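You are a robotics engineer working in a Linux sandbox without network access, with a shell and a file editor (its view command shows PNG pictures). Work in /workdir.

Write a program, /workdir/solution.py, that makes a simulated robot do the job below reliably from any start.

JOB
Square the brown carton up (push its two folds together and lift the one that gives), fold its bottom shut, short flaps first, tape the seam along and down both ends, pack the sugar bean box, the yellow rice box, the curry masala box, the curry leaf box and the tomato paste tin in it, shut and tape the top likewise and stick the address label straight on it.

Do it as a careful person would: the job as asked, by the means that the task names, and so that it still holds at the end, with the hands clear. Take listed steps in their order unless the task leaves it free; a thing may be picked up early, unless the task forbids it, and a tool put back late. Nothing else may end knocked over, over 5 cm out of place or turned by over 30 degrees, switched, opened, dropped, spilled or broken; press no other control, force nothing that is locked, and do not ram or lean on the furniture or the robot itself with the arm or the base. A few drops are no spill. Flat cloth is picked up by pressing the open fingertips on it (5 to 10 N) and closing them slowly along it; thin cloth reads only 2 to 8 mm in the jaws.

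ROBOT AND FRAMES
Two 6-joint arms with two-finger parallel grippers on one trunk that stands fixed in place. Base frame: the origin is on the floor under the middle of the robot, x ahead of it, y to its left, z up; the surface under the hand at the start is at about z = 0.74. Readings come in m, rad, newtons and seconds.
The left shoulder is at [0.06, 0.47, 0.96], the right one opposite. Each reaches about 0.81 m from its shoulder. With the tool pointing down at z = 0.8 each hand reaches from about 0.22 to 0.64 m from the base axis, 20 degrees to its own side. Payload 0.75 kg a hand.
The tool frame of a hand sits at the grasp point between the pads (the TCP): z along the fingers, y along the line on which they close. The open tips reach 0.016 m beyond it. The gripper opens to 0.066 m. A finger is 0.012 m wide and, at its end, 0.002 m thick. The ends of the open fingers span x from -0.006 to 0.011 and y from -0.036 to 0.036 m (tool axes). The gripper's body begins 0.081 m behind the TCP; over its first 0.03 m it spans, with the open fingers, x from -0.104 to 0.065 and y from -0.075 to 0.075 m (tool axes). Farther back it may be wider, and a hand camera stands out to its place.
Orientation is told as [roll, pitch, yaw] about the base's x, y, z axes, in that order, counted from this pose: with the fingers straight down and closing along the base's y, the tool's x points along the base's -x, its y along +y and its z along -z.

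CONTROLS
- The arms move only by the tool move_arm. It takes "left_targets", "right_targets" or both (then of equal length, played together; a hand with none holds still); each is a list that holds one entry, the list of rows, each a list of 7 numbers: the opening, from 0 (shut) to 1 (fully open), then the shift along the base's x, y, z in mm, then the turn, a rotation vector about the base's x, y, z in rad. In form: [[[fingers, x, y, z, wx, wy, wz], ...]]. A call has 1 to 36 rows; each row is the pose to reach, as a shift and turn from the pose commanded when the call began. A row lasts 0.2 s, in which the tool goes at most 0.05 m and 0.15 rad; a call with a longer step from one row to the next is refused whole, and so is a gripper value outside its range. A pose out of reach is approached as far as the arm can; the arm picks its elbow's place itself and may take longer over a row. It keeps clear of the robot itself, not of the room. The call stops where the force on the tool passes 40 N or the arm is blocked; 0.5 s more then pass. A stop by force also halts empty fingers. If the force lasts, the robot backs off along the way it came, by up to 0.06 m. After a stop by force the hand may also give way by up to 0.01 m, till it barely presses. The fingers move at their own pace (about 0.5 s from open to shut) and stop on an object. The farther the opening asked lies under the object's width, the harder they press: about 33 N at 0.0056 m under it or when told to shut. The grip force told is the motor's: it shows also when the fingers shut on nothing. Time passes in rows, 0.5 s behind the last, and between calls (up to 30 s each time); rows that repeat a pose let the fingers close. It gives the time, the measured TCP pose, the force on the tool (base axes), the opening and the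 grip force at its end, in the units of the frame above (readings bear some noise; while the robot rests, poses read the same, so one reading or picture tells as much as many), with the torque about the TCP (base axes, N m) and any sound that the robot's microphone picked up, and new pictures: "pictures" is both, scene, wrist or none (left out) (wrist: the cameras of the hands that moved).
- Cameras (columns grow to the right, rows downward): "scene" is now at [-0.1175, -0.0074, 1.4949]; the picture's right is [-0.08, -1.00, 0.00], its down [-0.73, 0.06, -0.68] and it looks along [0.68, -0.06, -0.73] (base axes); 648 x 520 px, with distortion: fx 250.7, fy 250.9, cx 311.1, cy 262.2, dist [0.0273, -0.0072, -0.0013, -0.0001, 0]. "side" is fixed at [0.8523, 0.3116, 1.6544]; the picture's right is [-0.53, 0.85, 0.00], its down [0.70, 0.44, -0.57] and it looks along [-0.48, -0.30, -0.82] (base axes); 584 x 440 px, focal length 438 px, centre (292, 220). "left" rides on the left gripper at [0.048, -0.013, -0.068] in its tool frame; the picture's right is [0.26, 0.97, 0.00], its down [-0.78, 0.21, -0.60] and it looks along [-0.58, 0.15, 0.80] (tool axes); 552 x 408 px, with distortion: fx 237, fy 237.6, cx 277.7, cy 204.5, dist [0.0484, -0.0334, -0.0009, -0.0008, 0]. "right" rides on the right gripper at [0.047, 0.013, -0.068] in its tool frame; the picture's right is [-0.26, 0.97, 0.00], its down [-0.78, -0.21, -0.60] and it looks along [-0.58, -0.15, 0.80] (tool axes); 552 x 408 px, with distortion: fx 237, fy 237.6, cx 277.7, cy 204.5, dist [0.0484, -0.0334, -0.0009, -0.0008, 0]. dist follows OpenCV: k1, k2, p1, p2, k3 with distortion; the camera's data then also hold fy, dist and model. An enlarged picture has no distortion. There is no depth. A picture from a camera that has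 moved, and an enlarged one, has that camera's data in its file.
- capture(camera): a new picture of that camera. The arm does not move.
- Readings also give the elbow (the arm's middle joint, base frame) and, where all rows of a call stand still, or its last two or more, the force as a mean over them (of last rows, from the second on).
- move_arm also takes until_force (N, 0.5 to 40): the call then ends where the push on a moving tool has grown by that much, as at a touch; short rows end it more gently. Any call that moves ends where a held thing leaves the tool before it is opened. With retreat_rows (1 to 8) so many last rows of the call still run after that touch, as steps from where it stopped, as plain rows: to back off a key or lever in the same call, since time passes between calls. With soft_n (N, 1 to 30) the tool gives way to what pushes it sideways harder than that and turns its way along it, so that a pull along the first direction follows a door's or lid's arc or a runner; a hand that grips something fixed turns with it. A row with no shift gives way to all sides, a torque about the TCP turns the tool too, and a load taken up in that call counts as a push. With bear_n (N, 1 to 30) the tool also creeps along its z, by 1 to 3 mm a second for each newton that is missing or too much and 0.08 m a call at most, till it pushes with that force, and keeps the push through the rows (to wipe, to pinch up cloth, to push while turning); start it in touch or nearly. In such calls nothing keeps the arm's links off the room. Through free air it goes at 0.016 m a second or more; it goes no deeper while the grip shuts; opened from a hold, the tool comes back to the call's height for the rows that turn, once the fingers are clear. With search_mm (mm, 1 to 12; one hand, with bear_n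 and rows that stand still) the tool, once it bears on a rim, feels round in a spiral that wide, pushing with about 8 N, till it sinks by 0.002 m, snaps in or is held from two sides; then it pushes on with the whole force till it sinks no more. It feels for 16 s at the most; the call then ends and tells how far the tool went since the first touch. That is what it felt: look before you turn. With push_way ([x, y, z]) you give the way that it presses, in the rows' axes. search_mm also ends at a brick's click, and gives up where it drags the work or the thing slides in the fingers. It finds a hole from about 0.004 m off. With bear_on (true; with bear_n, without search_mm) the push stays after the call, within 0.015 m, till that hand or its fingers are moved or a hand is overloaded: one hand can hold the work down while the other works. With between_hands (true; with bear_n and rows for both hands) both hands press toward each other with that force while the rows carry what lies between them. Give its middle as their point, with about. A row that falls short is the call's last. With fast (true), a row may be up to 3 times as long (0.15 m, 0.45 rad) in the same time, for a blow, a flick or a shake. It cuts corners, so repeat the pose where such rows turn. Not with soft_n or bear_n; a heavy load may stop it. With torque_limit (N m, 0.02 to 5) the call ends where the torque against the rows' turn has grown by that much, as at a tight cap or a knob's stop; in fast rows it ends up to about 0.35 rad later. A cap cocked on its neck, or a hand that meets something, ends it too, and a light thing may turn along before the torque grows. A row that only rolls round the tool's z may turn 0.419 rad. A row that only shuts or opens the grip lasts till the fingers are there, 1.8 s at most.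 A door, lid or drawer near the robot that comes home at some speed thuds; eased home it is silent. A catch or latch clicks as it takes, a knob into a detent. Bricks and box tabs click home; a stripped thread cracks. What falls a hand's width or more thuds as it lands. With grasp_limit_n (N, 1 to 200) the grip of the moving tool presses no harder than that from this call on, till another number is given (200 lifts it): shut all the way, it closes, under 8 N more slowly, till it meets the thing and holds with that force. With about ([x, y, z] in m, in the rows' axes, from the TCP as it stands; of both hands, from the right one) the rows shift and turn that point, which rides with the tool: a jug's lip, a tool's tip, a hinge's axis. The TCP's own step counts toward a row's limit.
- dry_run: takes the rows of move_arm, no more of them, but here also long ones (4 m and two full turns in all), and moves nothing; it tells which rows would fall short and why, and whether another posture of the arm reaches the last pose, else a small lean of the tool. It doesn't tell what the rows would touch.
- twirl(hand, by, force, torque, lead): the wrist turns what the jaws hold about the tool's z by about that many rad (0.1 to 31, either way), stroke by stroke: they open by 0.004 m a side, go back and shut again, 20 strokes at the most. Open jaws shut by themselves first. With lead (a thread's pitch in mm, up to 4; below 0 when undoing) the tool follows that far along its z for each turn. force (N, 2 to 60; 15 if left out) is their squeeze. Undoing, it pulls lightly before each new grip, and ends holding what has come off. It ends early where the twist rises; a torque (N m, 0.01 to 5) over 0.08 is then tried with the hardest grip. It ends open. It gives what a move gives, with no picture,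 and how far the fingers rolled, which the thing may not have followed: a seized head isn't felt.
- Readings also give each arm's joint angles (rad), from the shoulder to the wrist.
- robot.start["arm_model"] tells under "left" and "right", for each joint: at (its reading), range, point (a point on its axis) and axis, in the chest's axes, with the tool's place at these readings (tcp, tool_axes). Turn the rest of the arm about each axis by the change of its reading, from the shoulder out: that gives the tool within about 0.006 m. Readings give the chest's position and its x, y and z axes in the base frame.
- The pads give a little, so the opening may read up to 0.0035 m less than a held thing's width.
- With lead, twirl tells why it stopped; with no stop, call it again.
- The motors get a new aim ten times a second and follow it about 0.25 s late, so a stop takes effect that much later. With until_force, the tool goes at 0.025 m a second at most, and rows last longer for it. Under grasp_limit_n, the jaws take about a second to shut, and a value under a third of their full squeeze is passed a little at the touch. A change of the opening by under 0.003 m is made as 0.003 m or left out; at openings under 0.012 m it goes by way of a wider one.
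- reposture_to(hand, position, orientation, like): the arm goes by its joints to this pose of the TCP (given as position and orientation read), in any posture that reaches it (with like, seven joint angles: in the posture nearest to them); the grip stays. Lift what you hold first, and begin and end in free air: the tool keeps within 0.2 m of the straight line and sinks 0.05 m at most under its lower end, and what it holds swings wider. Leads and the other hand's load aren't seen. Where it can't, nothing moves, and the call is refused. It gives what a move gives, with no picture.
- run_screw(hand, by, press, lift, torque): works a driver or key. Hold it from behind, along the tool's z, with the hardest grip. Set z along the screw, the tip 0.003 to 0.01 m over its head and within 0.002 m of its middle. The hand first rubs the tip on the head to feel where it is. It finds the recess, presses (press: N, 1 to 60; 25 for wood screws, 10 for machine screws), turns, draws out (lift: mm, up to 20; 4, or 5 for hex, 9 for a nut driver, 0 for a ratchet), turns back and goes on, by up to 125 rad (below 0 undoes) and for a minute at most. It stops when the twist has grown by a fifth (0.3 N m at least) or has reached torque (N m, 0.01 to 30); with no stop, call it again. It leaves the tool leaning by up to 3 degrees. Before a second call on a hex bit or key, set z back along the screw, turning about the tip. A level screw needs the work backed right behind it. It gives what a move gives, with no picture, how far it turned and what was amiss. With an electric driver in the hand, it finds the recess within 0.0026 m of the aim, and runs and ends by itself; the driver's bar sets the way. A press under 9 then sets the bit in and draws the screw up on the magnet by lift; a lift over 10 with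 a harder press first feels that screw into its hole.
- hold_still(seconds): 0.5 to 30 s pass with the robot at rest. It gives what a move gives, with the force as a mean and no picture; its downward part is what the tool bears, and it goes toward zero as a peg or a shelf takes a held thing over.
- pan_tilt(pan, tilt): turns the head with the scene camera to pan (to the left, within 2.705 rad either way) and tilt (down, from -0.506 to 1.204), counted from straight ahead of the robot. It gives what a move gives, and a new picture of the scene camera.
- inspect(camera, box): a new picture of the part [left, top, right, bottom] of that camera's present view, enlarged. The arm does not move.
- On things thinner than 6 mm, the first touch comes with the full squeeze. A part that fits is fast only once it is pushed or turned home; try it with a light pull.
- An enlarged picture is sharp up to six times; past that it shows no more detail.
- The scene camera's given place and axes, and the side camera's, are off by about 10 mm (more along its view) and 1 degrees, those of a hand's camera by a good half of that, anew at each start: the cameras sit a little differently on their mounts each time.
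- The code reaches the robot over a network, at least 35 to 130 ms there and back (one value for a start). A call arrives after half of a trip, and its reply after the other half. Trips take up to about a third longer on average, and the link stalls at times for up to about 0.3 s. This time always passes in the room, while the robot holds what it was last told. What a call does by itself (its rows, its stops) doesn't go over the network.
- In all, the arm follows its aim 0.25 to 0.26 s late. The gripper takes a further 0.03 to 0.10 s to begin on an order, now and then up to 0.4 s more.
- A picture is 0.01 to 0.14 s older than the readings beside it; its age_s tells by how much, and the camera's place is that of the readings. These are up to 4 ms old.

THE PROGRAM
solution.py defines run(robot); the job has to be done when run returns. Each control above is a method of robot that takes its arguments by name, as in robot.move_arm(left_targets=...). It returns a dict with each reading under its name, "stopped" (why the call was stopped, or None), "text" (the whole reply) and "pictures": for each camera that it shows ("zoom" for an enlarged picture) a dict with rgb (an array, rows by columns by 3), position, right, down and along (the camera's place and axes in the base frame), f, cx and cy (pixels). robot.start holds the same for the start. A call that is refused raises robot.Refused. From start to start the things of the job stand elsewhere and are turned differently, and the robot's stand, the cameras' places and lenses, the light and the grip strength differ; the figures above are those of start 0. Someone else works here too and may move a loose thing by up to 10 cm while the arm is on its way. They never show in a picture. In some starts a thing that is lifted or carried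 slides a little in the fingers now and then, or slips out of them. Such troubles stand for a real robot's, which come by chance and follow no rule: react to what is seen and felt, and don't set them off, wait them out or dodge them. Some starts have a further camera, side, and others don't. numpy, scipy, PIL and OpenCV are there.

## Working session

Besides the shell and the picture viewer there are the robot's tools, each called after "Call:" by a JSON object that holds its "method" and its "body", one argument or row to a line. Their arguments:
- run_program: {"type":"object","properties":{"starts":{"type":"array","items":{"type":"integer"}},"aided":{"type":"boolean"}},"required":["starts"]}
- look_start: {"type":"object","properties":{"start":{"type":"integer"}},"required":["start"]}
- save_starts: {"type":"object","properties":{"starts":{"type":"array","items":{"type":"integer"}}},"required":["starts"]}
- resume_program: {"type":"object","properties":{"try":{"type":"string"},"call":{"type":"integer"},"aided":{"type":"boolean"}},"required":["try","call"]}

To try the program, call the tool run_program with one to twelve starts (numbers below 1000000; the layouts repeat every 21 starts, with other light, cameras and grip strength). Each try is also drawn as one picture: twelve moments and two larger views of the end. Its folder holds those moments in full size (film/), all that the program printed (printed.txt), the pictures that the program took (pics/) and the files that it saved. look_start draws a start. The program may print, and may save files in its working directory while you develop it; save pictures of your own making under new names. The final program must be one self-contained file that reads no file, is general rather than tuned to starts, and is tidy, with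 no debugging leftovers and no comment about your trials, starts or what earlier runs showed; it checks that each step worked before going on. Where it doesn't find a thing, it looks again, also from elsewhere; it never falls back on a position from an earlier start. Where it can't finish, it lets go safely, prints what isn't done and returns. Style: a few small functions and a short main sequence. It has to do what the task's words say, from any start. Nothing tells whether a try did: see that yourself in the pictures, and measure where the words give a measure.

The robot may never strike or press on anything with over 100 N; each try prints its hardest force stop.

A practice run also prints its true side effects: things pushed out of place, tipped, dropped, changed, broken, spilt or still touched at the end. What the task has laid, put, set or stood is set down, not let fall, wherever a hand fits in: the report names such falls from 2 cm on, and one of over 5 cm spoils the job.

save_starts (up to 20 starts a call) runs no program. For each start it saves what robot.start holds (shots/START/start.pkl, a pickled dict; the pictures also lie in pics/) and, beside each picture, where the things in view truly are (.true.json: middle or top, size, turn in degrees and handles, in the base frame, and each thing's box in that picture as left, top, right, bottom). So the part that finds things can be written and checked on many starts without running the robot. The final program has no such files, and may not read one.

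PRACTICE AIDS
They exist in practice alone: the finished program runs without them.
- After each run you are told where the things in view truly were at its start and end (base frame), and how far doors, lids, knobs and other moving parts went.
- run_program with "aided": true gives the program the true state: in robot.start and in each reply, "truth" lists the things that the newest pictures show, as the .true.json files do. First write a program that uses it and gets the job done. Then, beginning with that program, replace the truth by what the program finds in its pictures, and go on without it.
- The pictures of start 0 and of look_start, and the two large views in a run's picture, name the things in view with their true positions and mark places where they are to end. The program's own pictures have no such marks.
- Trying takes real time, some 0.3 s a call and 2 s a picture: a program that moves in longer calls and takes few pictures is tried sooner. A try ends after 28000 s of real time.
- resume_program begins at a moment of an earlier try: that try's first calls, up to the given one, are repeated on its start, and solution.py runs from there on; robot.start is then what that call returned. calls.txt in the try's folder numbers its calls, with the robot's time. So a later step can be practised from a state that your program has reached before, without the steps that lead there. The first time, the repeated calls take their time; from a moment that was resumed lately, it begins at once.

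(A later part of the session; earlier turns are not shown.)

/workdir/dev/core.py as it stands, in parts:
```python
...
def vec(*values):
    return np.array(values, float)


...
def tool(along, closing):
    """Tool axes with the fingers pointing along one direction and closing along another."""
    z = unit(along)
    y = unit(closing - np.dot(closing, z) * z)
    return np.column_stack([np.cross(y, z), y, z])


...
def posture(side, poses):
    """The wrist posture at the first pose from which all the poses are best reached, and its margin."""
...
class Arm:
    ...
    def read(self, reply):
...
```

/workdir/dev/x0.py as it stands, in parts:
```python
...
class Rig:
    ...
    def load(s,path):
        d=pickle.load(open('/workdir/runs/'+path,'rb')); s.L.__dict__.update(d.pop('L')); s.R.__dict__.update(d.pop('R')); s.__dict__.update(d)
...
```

```bash
cd /workdir && ls && cat dev/core.py
```

```text
__pycache__
b.sh
dev
l.sh
mont.py
pics
runs
shots
solution.py
start0
tmp
import cv2
import numpy as np
from scipy.optimize import least_squares
from scipy.spatial.transform import Rotation

X, Y, Z = np.eye(3)
TABLE = 0.74
DOWN = np.diag([-1.0, 1.0, -1.0])
ROW_TIME = 0.2
JOINT_LIMITS = np.array([[-3.05, 3.05], [-1.81, 1.22], [0.04, 3.10], [-3.05, 3.05], [-1.83, 2.19], [-3.05, 3.05]])
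JOINT_STIFFNESS = np.array([250.0, 270.0, 250.0, 80.0, 120.0, 60.0])


class Failed(Exception):
    """A step of the job could not be done."""


# ---------------------------------------------------------------- geometry

def vec(*values):
    return np.array(values, float)


def norm(v):
    return float(np.linalg.norm(v))


def unit(v):
    return np.asarray(v, float) / np.linalg.norm(v)


def turn(rotation_vector):
    return Rotation.from_rotvec(rotation_vector).as_matrix()


def rot(axis, degrees):
    return turn(unit(axis) * np.radians(degrees))


def rotvec(R):
    return Rotation.from_matrix(R).as_rotvec()


def tool(along, closing):
    """Tool axes with the fingers pointing along one direction and closing along another."""
    z = unit(along)
    y = unit(closing - np.dot(closing, z) * z)
    return np.column_stack([np.cross(y, z), y, z])


def about_y(a):
    c, s = np.cos(a), np.sin(a)
    return np.array([[c, 0, s], [0, 1, 0], [-s, 0, c]])


def about_z(a):
    c, s = np.cos(a), np.sin(a)
    return np.array([[c, -s, 0], [s, c, 0], [0, 0, 1]])


def wrap(a, period=2 * np.pi):
    return (a + period / 2) % period - period / 2


# ---------------------------------------------------------------- arms

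def chain(side, q):
    """Tool position and axes, and the points and axes of the six joints (side: 1 right, -1 left)."""
    shoulder = vec(0.06, -0.47 * side, 0.96)
    upper = about_z(side * q[0]) @ about_y(q[1])
    elbow = shoulder + upper @ vec(0.0595, 0, 0.3)
    fore = upper @ about_y(q[2])
    wrist = elbow + 0.3 * fore[:, 2]
    hand = fore @ about_z(side * q[3]) @ about_y(q[4])
    points = np.array([shoulder, shoulder, elbow, wrist, wrist, wrist])
    axes = np.array([side * Z, upper[:, 1], upper[:, 1], side * fore[:, 2], hand[:, 1], side * hand[:, 2]])
    return wrist + 0.1998 * hand[:, 2], hand @ about_z(side * q[5]), points, axes


def joints_for(side, p, R, near=None):
    """Joint angles for a tool pose; of the two wrist postures, the one nearer to the given angles."""
    d = p - 0.1998 * R[:, 2] - vec(0.06, -0.47 * side, 0.96)
    upper, offset = np.hypot(0.0595, 0.3), np.arctan2(0.0595, 0.3)
    waist = np.arctan2(d[1], d[0])
    bend = np.arccos(np.clip((d @ d - upper ** 2 - 0.09) / (0.6 * upper), -1, 1))
    lean = np.arctan2(np.hypot(d[0], d[1]), d[2]) - np.arctan2(0.3 * np.sin(bend), upper + 0.3 * np.cos(bend))
    M = (about_z(waist) @ about_y(lean + bend)).T @ R
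    options = [vec(side * waist, lean - offset, bend + offset, side * np.arctan2(f * M[1, 2], f * M[0, 2]),
                   f * np.arccos(np.clip(M[2, 2], -1, 1)), side * np.arctan2(f * M[2, 1], -f * M[2, 0]))
               for f in (1, -1)]
    if near is None:
        return options[0]
    return min((near + wrap(q - near) for q in options), key=lambda q: norm(q - near))


def joint_margin(q):
    """How far (rad) a posture is from joint limits and from a stretched elbow."""
    return min((q - JOINT_LIMITS[:, 0]).min(), (JOINT_LIMITS[:, 1] - q).min(), q[2] - 0.35)


def follow(side, poses, q):
    """Joint angles along straight lines through the poses from posture q, and the margin of that way."""
    way, worst = [q], joint_margin(q)
    for p1, R1 in poses:
        p0, R0 = chain(side, q)[:2]
        spin = rotvec(R1 @ R0.T)
        count = int(max(norm(p1 - p0) / 0.03, norm(spin) / 0.12)) + 1
        for t in np.arange(1, count + 1) / count:
            last, q = q, joints_for(side, p0 + t * (p1 - p0), turn(t * spin) @ R0, q)
            worst = min(worst, joint_margin(q), 0.6 - np.abs(q - last).max())
        way.append(q)
    return way[1:], worst


def posture(side, poses):
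    """The wrist posture at the first pose from which all the poses are best reached, and its margin."""
    q = joints_for(side, *poses[0])
    options = [q, wrap(q * [1, 1, 1, 1, -1, 1] + [0, 0, 0, np.pi, 0, np.pi])]
    margins = [follow(side, poses, q)[1] for q in options]
    best = int(np.argmax([min(m, 0.3) - 0.01 * np.abs(q[[3, 5]]).sum() for m, q in zip(margins, options)]))
    return options[best], margins[best]


class Arm:
    """One arm, with a model of how far its soft joints trail their command."""

    def __init__(self, name, side):
        self.name, self.side = name, side
        self.grip = 1.0
        self.offset = np.zeros(6)
        self.way = np.zeros(6)
        self.trim = np.zeros(6)
        self.load = (0.0, np.zeros(3))
        self.friction = vec(0.003, 0.018, 0.0075, 0.002, 0.003, 0.003)
        self.sag = vec(0, 0.0031, 0.0012, 0.012, 0.006, 0)
        self.doubt = [np.diag([(0.4 * f) ** 2, (0.3 * s) ** 2]) for f, s in zip(self.friction, self.sag)]

    def read(self, reply):
        n = self.name
        self.read_p = vec(*reply[n + '_position'])
        self.read_R = Rotation.from_euler('xyz', reply[n + '_orientation']).as_matrix() @ DOWN
        coarse = np.delete(vec(*reply[n + '_joint angles']), 2)
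        fine = joints_for(self.side, self.read_p, self.read_R, coarse)
        self.q = (fine if np.abs(fine - coarse).max() < 0.008 else coarse) + self.offset
        self.p, self.R = chain(self.side, self.q)[:2]
        self.force = vec(*reply[n + '_contact_force'])
        self.width = reply[n + '_gripper_width']

    def terms(self, q, way):
        """Per joint: friction term, own weight's torque, and the give under what the hand carries."""
        p, R, points, axes = chain(self.side, q)

        def torque(weight, at):
            return np.einsum('ij,ij->i', axes, np.cross(at - points, weight * Z))

        own = (torque(3.9, points[2]) * [1, 1, 0, 0, 0, 0]
               + torque(9.8, (points[2] + points[3]) / 2) * [1, 1, 1, 0, 0, 0] + torque(8.8, p - 0.12 * R[:, 2]))
        carried = torque(self.load[0], p + R @ self.load[1])
        drag = way * vec(1, 0.62 + 0.06 * abs(own[1] + carried[1]), 1, 1, 1, 1)
        return drag, own, carried / JOINT_STIFFNESS

    def lead(self, q, way):
        """How far the command has to lie beyond the joint angles wanted."""
        drag, own, give = self.terms(q, way)
        return self.friction * drag + self.sag * own + give

    def command(self, q, way):
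        return chain(self.side, q - self.offset + self.lead(q, way) + self.trim)[:2]

    def observed_lead(self):
        return joints_for(self.side, *self.sent, self.q) + self.offset - self.q

    def learn(self, moved):
        """Refine the joint model after a move through free air."""
        miss = self.observed_lead() - self.lead(self.q, self.way)
        drag, own, _ = self.terms(self.q, self.way)
        for i in np.flatnonzero(moved & (np.abs(miss) < 0.025)):
            h = vec(drag[i], own[i])
            gain = self.doubt[i] @ h / (h @ self.doubt[i] @ h + 0.003 ** 2)
            self.friction[i] += gain[0] * miss[i]
            self.sag[i] += gain[1] * miss[i]
            self.doubt[i] = self.doubt[i] - np.outer(gain, h @ self.doubt[i])

    def aim_at(self, q):
        self.aim_q = q
        self.aim_p, self.aim_R = chain(self.side, q)[:2]

    def resume_from_reading(self):
        """After a stop the command is not told; take it from where the arm rests."""
        self.way, self.trim = np.zeros(6), np.zeros(6)
        self.aim_at(self.q)
        self.sent = self.command(self.q, self.way)


def lay_rows(paths, speed, spin, by_joints):
    """Cut each arm's waypoints (position, axes, grip; None keeps a value) into rows of joint angles and grip."""
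    now = {a: (a.aim_p, a.aim_R, a.grip, a.aim_q) for a in paths}
    rows = {a: [] for a in paths}
    for k in range(max(map(len, paths.values()))):
        goal, count = {}, 1.0
        for a, path in paths.items():
            given = tuple(path[min(k, len(path) - 1)]) + (None, None)
            p, R, grip = (old if new is None else new for new, old in zip(given[:3], now[a]))
            q = joints_for(a.side, p, R, None if by_joints else now[a][3])
            goal[a] = (p, R, grip, q)
            count = max(count, norm(p - now[a][0]) / speed / ROW_TIME, norm(rotvec(R @ now[a][1].T)) / spin / ROW_TIME,
                        np.abs(q - now[a][3]).max() / spin / ROW_TIME if by_joints else 0)
        count = int(np.ceil(count - 1e-6))
        for a in paths:
            (p0, R0, _, q0), (p1, R1, grip, q1) = now[a], goal[a]
            q = q0
            for t in np.arange(1, count + 1) / count:
                q = q0 + t * (q1 - q0) if by_joints else joints_for(
                    a.side, p0 + t * (p1 - p0), turn(t * rotvec(R1 @ R0.T)) @ R0, q)
                rows[a].append((q, grip))
            now[a] = (p1, R1, grip, q)
    return rows


class Rig:
    """The robot: both arms and the cameras."""

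    def __init__(self, robot):
        self.robot = robot
        self.left, self.right = Arm('left', -1), Arm('right', 1)
        self.arms = (self.left, self.right)
        self.note(robot.start)

    def note(self, reply):
        if 'left_position' in reply:
            for arm in self.arms:
                arm.read(reply)
        return reply

    def call(self, name, **arguments):
        return self.note(getattr(self.robot, name)(**arguments))

    def anchor(self, arm, p=None, R=None, like=None):
        """Go to an absolute pose in free air, so that the command is known exactly."""
        q = joints_for(arm.side, arm.aim_p if p is None else p, arm.aim_R if R is None else R,
                       arm.q if like is None else like)
        arm.way, arm.trim = np.zeros(6), np.zeros(6)
        p, R = arm.command(q, arm.way)
        self.call('reposture_to', hand=arm.name, position=p.tolist(), like=np.insert(q, 2, 0).tolist(),
                  orientation=Rotation.from_matrix(R @ DOWN).as_euler('xyz').tolist())
        arm.sent = (p, R)
        arm.aim_at(q)

    def play(self, rows, **options):
        """Send rows of (joint angles, grip, friction way); False if the robot stopped them."""
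        poses = {a: [a.sent] for a in rows}
        plan = {a: [] for a in rows}
        for k in range(len(next(iter(rows.values())))):
            goal = {a: a.command(rows[a][k][0], rows[a][k][2]) for a in rows}
            parts = int(max(max(norm(goal[a][0] - poses[a][-1][0]) / 0.049,
                                norm(rotvec(goal[a][1] @ poses[a][-1][1].T)) / 0.148) for a in rows)) + 1
            for a in rows:
                (p0, R0), (p1, R1) = poses[a][-1], goal[a]
                for t in np.arange(1, parts + 1) / parts:
                    poses[a].append((p0 + t * (p1 - p0), turn(t * rotvec(R1 @ R0.T)) @ R0))
                    plan[a].append((poses[a][-1], rows[a][k]))
        total = len(next(iter(plan.values())))
        for part in np.array_split(np.arange(total), -(-total // 36)):
            targets = {a.name + '_targets': [[[float(plan[a][k][1][1]), *(1000 * (plan[a][k][0][0] - a.sent[0])).tolist(),
                                               *rotvec(plan[a][k][0][1] @ a.sent[1].T).tolist()] for k in part]]
                       for a in rows}
            reply = self.call('move_arm', **targets, **options)
            for a in rows:
                a.sent, (q, a.grip, a.way) = plan[a][part[-1]]
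                a.aim_at(q)
            if reply['stopped'] or 'out of reach' in reply['text']:
                for a in rows:
                    a.resume_from_reading()
                return False
        return True

    def move(self, paths, speed=0.2, spin=0.7, hold=0, free=False, by_joints=False, **options):
        """Move the arms through their waypoints together; free says that they touch nothing at the end."""
        rows, travel = {}, {}
        for arm, laid in lay_rows(paths, speed, spin, by_joints).items():
            q0, way, run = arm.aim_q, arm.way, np.zeros(6)
            rows[arm] = []
            for q, grip in laid + laid[-1:] * hold:
                step = q - q0
                run = np.where(step * run < 0, step, run + step)
                q0, way = q, np.clip(way + step / 0.0015, -1, 1)
                rows[arm].append((q, grip, way))
            travel[arm] = np.abs(run) > 0.03
            if free:
                arm.trim = np.zeros(6)
        done = self.play(rows, **options)
        if done and free:
            for arm in paths:
                arm.learn(travel[arm])
        return done

    def go(self, arm, p=None, R=None, grip=None, **options):
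        return self.move({arm: [(p, R, grip)]}, **options)

    def shift(self, arm, d, **options):
        return self.go(arm, arm.aim_p + d, **options)

    def glide(self, arm, p, R, like=None):
        """Through free air: straight where the wrist allows it, else by the joints."""
        (q,), margin = follow(arm.side, [(p, R)], arm.aim_q)
        if margin > 0.05 and (like is None or norm(q - like) < 0.1):
            if not self.go(arm, p, R, speed=0.25, free=True):
                raise Failed(f'the {arm.name} hand was stopped on its way')
        else:
            self.anchor(arm, p, R, posture(arm.side, [(p, R)])[0] if like is None else like)

    def reach(self, arm, poses, grip=None, height=1.08):
        """Travel above everything to the first of the poses, in a posture that suits them all."""
        p, R = poses[0]
        above = vec(p[0], p[1], max(height, p[2]))
        q, margin = posture(arm.side, poses)
        if margin < 0:
            raise Failed(f'the {arm.name} hand cannot reach {np.round(p, 2)}')
        if arm.aim_p[2] < height - 0.01:
            self.glide(arm, vec(arm.aim_p[0], arm.aim_p[1], height), arm.aim_R)
        if grip is not None and grip != arm.grip:
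            self.go(arm, grip=grip)
        high = joints_for(arm.side, above, R, q)
        self.glide(arm, above, R, high if joint_margin(high) > 0.05 else None)
        self.glide(arm, p, R, q)

    def settle(self, *arms, within=0.0015, tries=2):
        """In free air, take out what is left of the joints' lag."""
        for _ in range(tries):
            rows = {}
            for a in arms:
                if norm(a.aim_p - a.p) > within or norm(rotvec(a.aim_R @ a.R.T)) > 8 * within:
                    error = a.aim_q - a.q
                    way = np.where(np.abs(error) > 0.0015, np.sign(error), a.way)
                    seen = a.observed_lead() - a.lead(a.q, a.way)
                    a.trim = np.where(way * a.way > 0, seen, 0.3 * seen).clip(-0.03, 0.03)
                    rows[a] = [(a.aim_q, a.grip, way)] * 2
            if rows:
                self.play(rows)


# ---------------------------------------------------------------- cameras

def camera_axes(pic):
    return np.column_stack([pic['right'], pic['down'], pic['along']])


def moved_camera(pic, shift, rotation):
    R = turn(rotation)
    return dict(pic, position=pic['position'] + shift, right=R @ pic['right'], down=R @ pic['down'],
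                along=R @ pic['along'])


def project(pic, points):
    d = (np.asarray(points, float) - pic['position']) @ camera_axes(pic)
    depth = np.maximum(d[..., 2], 1e-3)
    x, y = d[..., 0] / depth, d[..., 1] / depth
    if 'dist' in pic:
        k1, k2, p1, p2, k3 = pic['dist']
        r = np.minimum(x * x + y * y, 2.6)
        s = 1 + r * (k1 + r * (k2 + r * k3))
        x, y = x * s + 2 * p1 * x * y + p2 * (r + 2 * x * x), y * s + p1 * (r + 2 * y * y) + 2 * p2 * x * y
    return np.stack([pic['cx'] + pic['f'] * x, pic['cy'] + pic.get('fy', pic['f']) * y], -1)


def rays(pic, pixels):
    K = np.array([[pic['f'], 0, pic['cx']], [0, pic.get('fy', pic['f']), pic['cy']], [0, 0, 1.0]])
    xy = cv2.undistortPoints(np.asarray(pixels, float).reshape(-1, 1, 2), K,
                             np.asarray(pic.get('dist', np.zeros(5)), float)).reshape(-1, 2)
    d = np.c_[xy, np.ones(len(xy))] @ camera_axes(pic).T
    return (d / np.linalg.norm(d, axis=1)[:, None]).reshape(np.shape(pixels)[:-1] + (3,))


def on_level(pic, pixels, z):
    d = rays(pic, pixels)
    return pic['position'] + d * ((z - pic['position'][2]) / d[..., 2])[..., None]


def sample(image, pixels):
    pixels = np.asarray(pixels, np.float32)
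    grid = pixels.reshape(-1, pixels.shape[-2], 2) - np.float32(0.5)
    return cv2.remap(image, grid[..., 0], grid[..., 1], cv2.INTER_LINEAR).reshape(pixels.shape[:-1] + image.shape[2:])
```

```bash
cd /workdir && for f in dbg gun box job e26; do echo "#### $f"; cat dev/$f.py; done
```

```text
#### dbg
# ---- development helpers
import pickle, os
np.set_printoptions(precision=4, suppress=True, linewidth=200)
_log=open('log.txt','w',buffering=1)
def log(*a): print(*a,file=_log)
class DRig(Rig):
    def __init__(s,robot,ck=None):
        s.T={}; s.n=0; s.cams=robot.start['pictures'] ; s.k={}
        Rig.__init__(s,robot)
        if ck:
            d=pickle.load(open('/workdir/runs/'+ck+'.pkl','rb'))
            s.left.__dict__.update(d.pop('left')); s.right.__dict__.update(d.pop('right')); s.__dict__.update(d)
    def note(s,r):
        s.last=r; s.t=r.get('t',getattr(s,'t',0))
        for t in r.get('truth') or []: s.T[t['name'].replace('brown carton ','')]=t
        if r.get('stopped'): log(f'[{s.n}]  STOP',r['stopped'][:130])
        extra=[l for l in r['text'].split('\n') if not l.startswith(('left_','right_','t:','chest','head','left joints','right joints','stop')) and 'times; it' not in l and l and l!='taken']
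        if extra: log(f'[{s.n}]  text:',str(extra)[:300])
        return Rig.note(s,r)
    def call(s,name,**kw):
        s.n+=1; return Rig.call(s,name,**kw)
    def show(s,tag='',*hs):
        for h in hs or s.arms:
            log(f'[{s.n}] {tag} {h.name[0]} p{np.round(h.p,3)} dp{np.round((h.p-h.aim_p)*1000).astype(int)} dR{np.round(np.degrees(rotvec(h.R@h.aim_R.T)),1)} f{np.round(h.force).astype(int)} w{h.width} q{np.round(h.q,1)}')
    def snap(s,cam,box=None):
        r=s.call('inspect',camera=cam,box=[int(b) for b in box]) if box else s.call('capture',camera=cam)
        return r['pictures']['zoom' if box else cam]
    def zoom(s,cam,p,half):
        c=s.cams[cam]; u,v=project(c,p); H,W=c['rgb'].shape[:2]; a=c['f']*half/((p-c['position'])@c['along']); b=a*H/W
        return s.snap(cam,[max(0,u-a),max(0,v-b),min(W,u+a),min(H,v+b)])
    def ang(s,tag=''):
        sh=lambda n:''.join(w[0] if w!='back' else 'k' for w in n.split()[2:])
        log(f'[{s.n}]',tag,' '.join(sorted(f"{sh(t['name'])}={t['now']:.1f}" for t in s.last.get('truth',[]) if 'now' in t)),*[(t['centre'],t['yaw'],t['tilt']) for t in s.last.get('truth',[]) if t['name']=='brown carton'])
    def thing(s,name):
        t=[t for t in s.last.get('truth',[]) if name in t['name']]
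        log(f'[{s.n}]',[{k:v for k,v in a.items() if k!='name'} for a in t])
    def save(s):
        d=dict(s.__dict__); d.pop('robot'); d.pop('last'); d.pop('arms'); d['left']=s.left.__dict__; d['right']=s.right.__dict__
        pickle.dump(d,open(f'ck{s.n}.pkl','wb')); log('checkpoint',s.n)
def rectify(c,o,a,b,na,nb,step):
    A,B=np.meshgrid(np.arange(-na,na+1)*step,np.arange(-nb,nb+1)*step)
    return sample(c['rgb'],project(c,o+A[...,None]*a+B[...,None]*b))
def park(g):
    for h in g.arms: g.anchor(h,vec(.33,-.42*h.side,1.05),DOWN)
def flat_truth(g):
    c=g.T['brown carton']; a=np.radians(c['yaw']); u=vec(np.cos(a),np.sin(a),0); C=vec(*c['centre']); C[2]=TABLE
    return C,u,np.cross(Z,u)
def hand_zoom(g,arm,p,half):
    c=g.k.get('cam'+arm.name)
    if c is None:
        pic=g.snap(arm.name); c=g.k['cam'+arm.name]=(pic,arm.p.copy(),arm.R.copy())
    pic,p0,R0=c; q=p0+R0@arm.R.T@(p-arm.p); u,v=project(pic,q); a=pic['f']*half/((q-pic['position'])@pic['along']); b=a*.74
    return g.snap(arm.name,[max(0,u-a),max(0,v-b),min(552,u+a),min(408,v+b)])
def cam_pose(g,arm,target,direction,dist,up=Z):
    if 'cam'+arm.name not in g.k: g.k['cam'+arm.name]=(g.snap(arm.name),arm.p.copy(),arm.R.copy())
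    c,p0,R0=g.k['cam'+arm.name]
    A=R0.T@camera_axes(c); t=R0.T@(c['position']-p0)
    z=unit(direction); y=unit(-up+np.dot(up,z)*z); Rc=np.column_stack([np.cross(y,z),y,z])
    R=Rc@A.T; return target-dist*z-R@t,R
CAL11=dict(left=([-0.0355, -0.0058, 0.0098, 0.0986, -0.0111, 0.0334],[0.0044, 0.004, -0.0051, 0.002, -0.0013, -0.0019]),right=([0.015, 0.0105, -0.0099, -0.0582, 0.0137, -0.0078],[-0.0062, -0.0012, 0.0034, 0.0018, 0.0074, -0.0005]))
def set_cal(g,cal=CAL11):
    for a in g.arms:
        d=vec(*cal[a.name][0])-a.offset; a.offset=a.offset+d; a.q=a.q+d; a.p,a.R=chain(a.side,a.q)[:2]; a.aim_at(a.aim_q+d); a.mount=vec(*cal[a.name][1])
#### gun
ROLLER=vec(.232,-.036,0)
def gun_truth(g):
    t=g.T['red tape gun']; a=np.radians(t['yaw']); d=vec(np.cos(a),np.sin(a),0)
    return vec(*t['handles'][0])+d*.005,np.column_stack([d,np.cross(Z,d),Z])
def take_gun(g,beta,at,flip=1,deep=.006):
    R=g.right; H,G=gun_truth(g); d,e,s=G.T; b=np.radians(beta)
    Rt=tool(-Z*np.cos(b)+d*np.sin(b),flip*e); p=H+d*at-Z*deep
    g.anchor(R,p+Z*.12,Rt); g.go(R,p+Z*.05,free=True); g.go(R,p,speed=.08,free=True); g.show('at',R)
    g.go(R,grip=0,hold=4); g.show('shut',R); g.k['home']=(p,Rt)
    g.k['A']=R.R.T@G; g.k['t']=R.R.T@(H+G@ROLLER-R.p)
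def gun_pose(g,roller,m,alpha):
    a=np.radians(alpha); d=-Z*np.cos(a)-m*np.sin(a); e=-m*np.cos(a)+Z*np.sin(a)
    Rt=np.column_stack([d,e,np.cross(d,e)])@g.k['A'].T
    return roller-Rt@g.k['t'],Rt
def gun_state(g,tag=''):
    t=g.T['red tape gun']; R=g.right; G=R.R@g.k['A']; H=R.p+R.R@g.k['t']-G@ROLLER
    log(tag,'handle',(G.T@(vec(*t['handles'][0])-H)*1000).round(),'centre',(G.T@(vec(*t['centre'])-H)*1000).round(),'tilt',t['tilt'],'f',R.force.round(),'w',R.width)
def gun_measure(g):
    """re-estimate the pivot of the gun in the hand from truth"""
    g.snap('scene'); t=g.T['red tape gun']; R=g.right
    A0,t0,c0,h0=g.k['gun0']; obs=[R.R.T@(vec(*t['centre'])-R.p),R.R.T@(vec(*t['handles'][0])-R.p)]
    f=lambda x:np.r_[rot(Y,x[0])@c0+x[1:]-obs[0],rot(Y,x[0])@h0+x[1:]-obs[1],x[1:]*.05]
    x=least_squares(f,np.zeros(4)).x; g.k['A']=rot(Y,x[0])@A0; g.k['t']=rot(Y,x[0])@t0+x[1:]; log('pivot',x.round(4),np.abs(f(x)).max().round(4))
def take_gun2(g,beta=28,at=.045,deep=.006):
    R=g.right; g.snap('scene'); H,G=gun_truth(g); d,e,s=G.T; b=np.radians(beta); t=g.T['red tape gun']
    Rt=tool(-Z*np.cos(b)+d*np.sin(b),e); p=H+d*at-Z*deep
    g.reach(R,[(p+Z*.06,Rt),(p,Rt)],1.,height=1.); g.go(R,p,speed=.08,free=True); g.settle(R)
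    g.go(R,grip=0,hold=4); g.show('shut',R); g.k['home']=(p,Rt); loc=lambda v:R.R.T@(vec(*v)-R.p)
    g.k['A']=R.R.T@G; g.k['t']=loc(H+G@ROLLER); g.k['gun0']=(g.k['A'],g.k['t'],loc(t['centre']),loc(t['handles'][0]))
    R.load=(4.,loc(t['centre'])); g.go(R,p+Z*.12,speed=.1); gun_measure(g)
def tape_way(top,m,press=.004):
    """roller centres and lean"""
    r=.0125-press; far=top-m*.122+Z*.0025; near=top+m*.122+Z*.0025
    arc=lambda c,a:c+r*(Z*np.cos(np.radians(a))+m*np.sin(np.radians(a)))
    return dict(off=(far-m*.04-Z*.055,5),start=(far-m*r-Z*.055,5),up=(far-m*r-Z*.02,5),c1=(arc(far,-90),5),c2=(arc(far,-45),10),c3=(arc(far,0),15),mid=(arc(far,0)+m*.09,20),
      late=(arc(near,0)-m*.07,35),e1=(arc(near,0),52),e2=(arc(near,45),55),e3=(arc(near,90),55),down=(arc(near,90)-Z*.055,55))
#### box
def box_truth(g,snap=True):
    if snap: g.snap('scene')
    T={t['name'].replace('brown carton ',''):t for t in g.last['truth']}
    if 'back wall' in T:
        t=T['back wall']; c=vec(*t['centre']); b=unit(t['axis']); u=vec(*t['pivot'])-c; u=unit(u-b*(u@b)); w=np.cross(u,b)
        if 'brown carton' in T:
            if w@(c-vec(*T['brown carton']['centre']))<0: w=-w
            return (c+vec(*T['brown carton']['centre']))/2,u,w,b
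        return c-.085*w,u,w,b
    for n,s in (('left wall',1),('right wall',-1)):
        if n in T:
            t=T[n]; c=vec(*t['centre']); b=unit(t['axis']); w=s*(vec(*t['pivot'])-c); w=unit(w-b*(w@b)); u=np.cross(b,w)
            return c+s*.12*u,u,w,b
    raise Failed(str(list(T)))
def clamp_pose(side,at,axis,up,tilt,gap,roll):
    t=np.radians(tilt); R=tool(-side*axis*np.cos(t)-up*np.sin(t),roll*np.cross(axis,up))
    return at+side*axis*(.122+gap+.0085*abs(np.sin(t)))-R@vec(.0025,0,.016),R
def clamp_turn(g,A0,axis,degrees,A1,high,tilts,yaw=0,sq=.016,grip=1.):
    """Press both hands on the end walls at A0 (axis: left to right), roll the box away from the robot, set it down with that point at A1."""
    L,R=g.arms
    def pose(a,f,z,gap,roll):
        Q=rot(Z,yaw*f)@rot(-axis,degrees*f); at=A0+(A1-A0)*f; at[2]=z
        return clamp_pose(a.side,at,Q@axis,Q@Z,tilts[0]+f*(tilts[1]-tilts[0]),gap,roll)
    n=int(abs(degrees)/15)
    way=[(0,A0[2])]+[(k/n,max(A0[2]+.02,high-.04) if k==0 else high) for k in range(n+1)]+[(1,A1[2])]
    roll={}
    for a in g.arms:
        m={r:posture(a.side,[pose(a,f,z,0,r) for f,z in way]) for r in (1,-1)}; log(a.name,m,{r:pose(a,0,1,0,r)[1][2,0].round(1) for r in m})
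        roll[a]=max(m,key=lambda r:min(m[r][1],.25)-.1*pose(a,0,1,0,r)[1][2,0])
    for a in g.arms: g.reach(a,[pose(a,0,A0[2],.025,roll[a])]+[pose(a,f,z,0,roll[a]) for f,z in way],grip)
    g.move({a:[pose(a,0,A0[2],.012,roll[a])] for a in g.arms},speed=.05,free=True); g.settle(L,R); gap=0
    lag=lambda ax:sum(-a.side*(a.aim_p-a.p)@ax for a in g.arms)
    for k in range(6):
        g.move({a:[pose(a,0,A0[2],gap,roll[a])] for a in g.arms},speed=.03); log('lag',gap,round(lag(axis),4),L.force,R.force)
        if lag(axis)>sq-.003: break
        gap-=min(.006,(sq-lag(axis))/2)
    g.snap('scene'); g.ang()
    for k in range(1,len(way),2):
        g.move({a:[pose(a,f,z,gap,roll[a]) for f,z in way[k:k+2]] for a in g.arms},speed=.1,spin=.5); f=way[k:k+2][-1][0]; ax=rot(Z,yaw*f)@axis; l=lag(ax); gap+=max(-.004,(l-sq)/3)
        o,u,w,b=box_truth(g); log('turn',f,'lag',round(l,4),o.round(3),u.round(2),b.round(2),L.q.round(1),R.q.round(1))
    g.move({a:[pose(a,1,A1[2],.03,roll[a])] for a in g.arms},speed=.06)
def rim_truth(g):
    O,u,w,b=box_truth(g); m=unit(u*[1,1,0]); m=m*-np.sign(m[0]); log('box',O.round(3),m.round(3)); return O+.05*Z,m
#### job
LENGTH, WIDTH, WALL, FLAP = 0.24, 0.17, 0.10, 0.085
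SPOT = vec(0.35, -0.02, TABLE)


def camera_up(along, closing, up=Z):
    """Of the two tool postures for these directions, the one with the hand's camera on the given side."""
    return min((tool(along, s * closing) for s in (1, -1)), key=lambda R: R[:, 0] @ up)


def stand_up(rig, centre, u, spot):
    """Pinch the short bottom flaps of the lying tube and stand it on its top flaps, with its length along x."""
    n = np.cross(Z, u)
    yaw = -np.degrees(np.arctan2(u[0], -u[1]))
    R = camera_up(rot(u, -33) @ n, u)
    hold = {a: a.side * u * LENGTH / 2 - 0.114 * n + 0.035 * Z for a in rig.arms}

    def carried(arm, share, clear, twist=0):
        Q = rot(Z, yaw * share + twist) @ rot(u, -90 * share)
        middle = centre + (spot - 0.04 * X * (1 - twist / 70) - centre) * share
        middle[2] = TABLE + clear + 0.136 * np.sin(share * np.pi / 2) + 0.087 * np.cos(share * np.pi / 2)
        return middle + Q @ hold[arm], Q @ R

    steps = [(s, 0.055 - 0.04 * s) for s in np.linspace(0, 1, 7)] + [(1, 0)]
    twists = [carried(rig.left, 1, 0, t) for t in np.linspace(0, 70, 10)]
    for arm in rig.arms:
        p = centre + hold[arm]
        way = [(p - 0.06 * R[:, 2], R), (p, R)] + [carried(arm, *s) for s in steps]
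        log(posture(arm.side, way + twists * (arm is rig.left)))
        rig.reach(arm, way + twists * (arm is rig.left), 0.6)
    rig.move({a: [(centre + hold[a],)] for a in rig.arms}, speed=0.06, free=True)
    rig.settle(*rig.arms)
    rig.move({a: [(None, None, 0)] for a in rig.arms}, hold=4)
    rig.move({a: [carried(a, *s) for s in steps] for a in rig.arms}, speed=0.1, spin=0.5)
    rig.show()
    rig.go(rig.right, grip=0.5, hold=2)
    rig.shift(rig.right, -0.06 * rig.right.aim_R[:, 2], speed=0.08)
    rig.shift(rig.right, vec(-0.05, -0.15, 0.05))
    rig.move({rig.left: twists}, speed=0.1, spin=0.5)
    rig.go(rig.left, grip=0.5, hold=2)
    rig.shift(rig.left, -0.06 * rig.left.aim_R[:, 2], speed=0.08)


def fold_pair(rig, hinges, angle, seconds):
    """Fold two facing flaps in at once and hold them.

    hinges gives each arm a point of its hinge, the outward way, and the tool axes for an angle of the flap."""
    def pose(arm, degrees, off=0.005):
        point, out, axes = hinges[arm]
        t, R = np.radians(degrees), axes(degrees)
        r = np.interp(degrees, (55, 100), (0.07, 0.045))
        tip = point + r * (Z * np.cos(t) - out * np.sin(t)) + off * (out * np.cos(t) + Z * np.sin(t))
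        return tip - 0.016 * R[:, 2], R

    angles = np.linspace(0, angle, 12)
    for arm in hinges:
        rig.reach(arm, [pose(arm, 0, 0.03)] + [pose(arm, a) for a in angles], 0, height=pose(arm, 0)[0][2] + 0.045)
    if not rig.move({arm: [pose(arm, a) for a in angles] for arm in hinges}, speed=0.08):
        raise Failed('a hand was stopped while folding')
    rig.snap('scene'); rig.ang('held'); rig.show()
    rig.call('hold_still', seconds=seconds)
    rig.move({arm: [pose(arm, a) for a in np.linspace(angle, 30, 6)] + [(pose(arm, 0)[0] + 0.04 * Z,)]
              for arm in hinges}, speed=0.1)


def fold_flaps(rig, top, m):
    """Fold the short flaps in until they stay, then crease the long ones; top is the middle of the rim."""
    w = np.cross(m, Z)
    low = top - 0.004 * Z

    def far(angle):
        lean = np.interp(angle, (0, 45, 90), (0.2, 0.33, 0.25)) * m - np.interp(angle, (0, 15, 45), (0.35, 0.3, 0)) * w
        return camera_up(-Z - lean, w, -m)

    fold_pair(rig, {rig.left: (low + m * LENGTH / 2, m, lambda angle: camera_up(-Z - np.interp(angle, (60, 130), (0.5, 0.1)) * m, w, m)),
                    rig.right: (low - m * LENGTH / 2, -m, far)}, 162, 8)
    rig.snap('scene'); rig.ang('short'); rig.save(); top,m=rim_truth(rig); w=np.cross(m,Z)
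    fold_pair(rig, {a: (top - a.side * w * WIDTH / 2, -a.side * w, lambda _, a=a: camera_up(-Z + 0.8 * a.side * w, m, -a.side * w))
                    for a in rig.arms}, 93, 8)
    rig.snap('scene'); rig.ang('long'); rig.save()
#### e26
def run(robot):
    g=DRig(robot,'037_start11/ck119'); L,R=g.arms
    top,m=rim_truth(g); g.shift(L,-Z*.005,speed=.03)
    take_gun2(g); W=tape_way(top,m); P={k:gun_pose(g,v[0],m,v[1]) for k,v in W.items()}
    log(posture(1,list(P.values())),R.q)
    g.go(R,R.aim_p+Z*.12); g.move({R:[(P['off'][0]+vec(0,-.14,.03),P['off'][1])]},speed=.12,spin=.5); gun_measure(g); P={k:gun_pose(g,v[0],m,v[1]) for k,v in W.items()}
    g.go(R,*P['off'],speed=.1,free=True); g.settle(R); gun_measure(g); g.save(); P={k:gun_pose(g,v[0],m,v[1]) for k,v in W.items()}
    for k in ('start','up','c1','c2','c3','mid'):
        g.go(R,*P[k],speed=.04,hold=2); roller=R.p+R.R@g.k['t']; g.zoom('scene',roller,.12); g.ang(k); log('   ',((roller-W[k][0])*1000).round(),R.force,L.force,[t['name'] for t in g.last['truth'] if 'tape' in t['name']])
    g.snap('left'); g.snap('right'); g.save()
```

```bash
cd /workdir && cat dev/fake.py tmp/r3.py b.sh l.sh mont.py; cat > tmp/r4.py <<'E'
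import sys; sys.path.insert(0,'dev')
exec(open('dev/core.py').read())
import json,glob
np.set_printoptions(precision=2,suppress=True,linewidth=200)
for s in range(20):
    T={t['name']:t for f in sorted(glob.glob(f'shots/{s}/pics/*.true.json')) for t in json.load(open(f))['things']}
    t=T['red tape gun']; a=np.radians(t['yaw']); d=vec(np.cos(a),np.sin(a),0); H=vec(*t['handles'][0])+.005*d; e=np.cross(Z,d)
    out=[]
    for beta,at in ((28,.045),(0,.03),(15,.04)):
        b=np.radians(beta); Rt=tool(-Z*np.cos(b)+d*np.sin(b),e); p=H+d*at-Z*.006
        q,mg=posture(1,[(p+Z*.06,Rt),(p,Rt)]); out.append(f'{q} {mg:.2f}')
    print(s,H,round(t['yaw']),*out[:2])
E
python3 tmp/r4.py
```

```text
# offline reach check: python3 dev/fake.py  (exec this, then call job functions with FakeRig())
import builtins
def log(*a): print(*a)
class FakeRobot:
    Refused=RuntimeError
class FakeRig(Rig):
    def __init__(s):
        s.left,s.right=Arm('left',-1),Arm('right',1); s.arms=(s.left,s.right); s.k={}; s.worst=9; s.robot=FakeRobot()
        for a in s.arms: s.anchor(a,vec(.33,-.42*a.side,1.05),DOWN,np.zeros(6)+[.2,0,1.5,0,1.5,0]); a.force=np.zeros(3); a.width=.003
    def put(s,a,q):
        a.aim_at(q); a.q=q; a.p,a.R=a.aim_p,a.aim_R; m=joint_margin(q)
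        if m<s.worst: s.worst=m; s.where=(a.name,a.p.round(3),q.round(2))
    def anchor(s,a,p=None,R=None,like=None): s.put(a,joints_for(a.side,a.aim_p if p is None else p,a.aim_R if R is None else R,a.q if like is None else like))
    def play(s,rows,**o):
        for a in rows:
            for q,g,w in rows[a]: s.put(a,q); a.grip=g
        return True
    def move(s,paths,**o): o['free']=False; return Rig.move(s,paths,**o)
    def settle(s,*a,**k): pass
    def call(s,*a,**k): pass
    def __getattr__(s,n):
        if n in('call','snap','ang','show','save','zoom','thing'): return lambda *a,**k:None
        raise AttributeError(n)
for f in ('core','fake','job'): exec(open(f'/workdir/dev/{f}.py').read())
for cx,cy in ((.343,-.02),(.39,-.04)):
  for z in (.926,.844):
    g=FakeRig(); top=vec(cx,cy,z); m=rot(Z,-20)@-X; rim_truth=lambda g:(top,m)
    try: fold_flaps(g,top,m); print(cx,z,round(g.worst,2),g.where)
    except Failed as e: print(cx,z,e)
#!/bin/bash
cat /workdir/dev/core.py /workdir/dev/dbg.py "$@" > /workdir/solution.py && python3 -m py_compile /workdir/solution.py
#!/bin/bash
d=$(ls -dt /workdir/runs/* | head -1); echo $d $(date +%H:%M); cut -c1-${1:-170} $d/log.txt
import sys,glob,cv2,numpy as np,os
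# mont.py run pattern cols width
run=sorted(glob.glob('/workdir/runs/*'),key=os.path.getmtime)[-1] if sys.argv[1]=='last' else glob.glob('/workdir/runs/'+sys.argv[1]+'*')[0]
fs=[]
for pat in sys.argv[2].split(','): fs+=sorted(glob.glob(run+'/'+(pat if '/' in pat else 'pics/'+pat)+('' if pat.endswith('g') else '*.png')))
cols=int(sys.argv[3]) if len(sys.argv)>3 else 3; W=int(sys.argv[4]) if len(sys.argv)>4 else 480; H=int(W*.78)
ims=[]
if os.path.exists('/workdir/tmp/m.png'): os.remove('/workdir/tmp/m.png')
for f in fs:
    im=cv2.imread(f)
    if os.environ.get('UP') and os.path.exists(f[:-4]+'.json'):
        import json; c=json.load(open(f[:-4]+'.json')); c=c.get('camera',c) if isinstance(c.get('camera'),dict) else c
        a=np.degrees(np.arctan2(c['right'][2],-c['down'][2]))
        if abs(a)>8 and abs(c['along'][2])<.9: im=cv2.warpAffine(im,cv2.getRotationMatrix2D((im.shape[1]/2,im.shape[0]/2),a,1),im.shape[1::-1])
    k=min(W/im.shape[1],H/im.shape[0]); im=cv2.resize(im,None,fx=k,fy=k,interpolation=cv2.INTER_AREA)
    g=np.clip(110/max(im.mean(),1),1,1.8); im=np.clip(255*(im/255.)**(1/g**.8),0,255).astype(np.uint8)
    c=np.zeros((H,W,3),np.uint8); c[:im.shape[0],:im.shape[1]]=im[:H,:W]
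    cv2.putText(c,os.path.basename(f)[:-4],(3,14),0,.5,(0,255,255),1); ims.append(c)
while len(ims)%cols: ims.append(np.zeros((H,W,3),np.uint8))
cv2.imwrite('/workdir/tmp/m.png',np.vstack([np.hstack(ims[i:i+cols]) for i in range(0,len(ims),cols)])); print(run,len(fs))Traceback (most recent call last):
  File "/workdir/tmp/r4.py", line 7, in <module>
    t=T['red tape gun']; a=np.radians(t['yaw']); d=vec(np.cos(a),np.sin(a),0); H=vec(*t['handles'][0])+.005*d; e=np.cross(Z,d)
      ~^^^^^^^^^^^^^^^^
KeyError: 'red tape gun'
```

```bash
cd /workdir && sed -i "s/    t=T\['red tape gun'\];/    if 'red tape gun' not in T: print(s,'no gun'); continue\n    t=T['red tape gun'];/" tmp/r4.py && python3 tmp/r4.py
```

```text
0 no gun
1 no gun
2 no gun
3 no gun
4 no gun
5 no gun
6 no gun
7 no gun
8 no gun
9 [ 0.34 -0.39  0.77] 12 [ 0.3   0.09  2.49 -0.52  0.08  0.6 ] -0.57 [0.28 0.2  2.19 0.   0.75 0.07] 0.50
10 no gun
11 no gun
12 no gun
13 no gun
14 no gun
15 no gun
16 no gun
17 no gun
18 no gun
19 no gun
```

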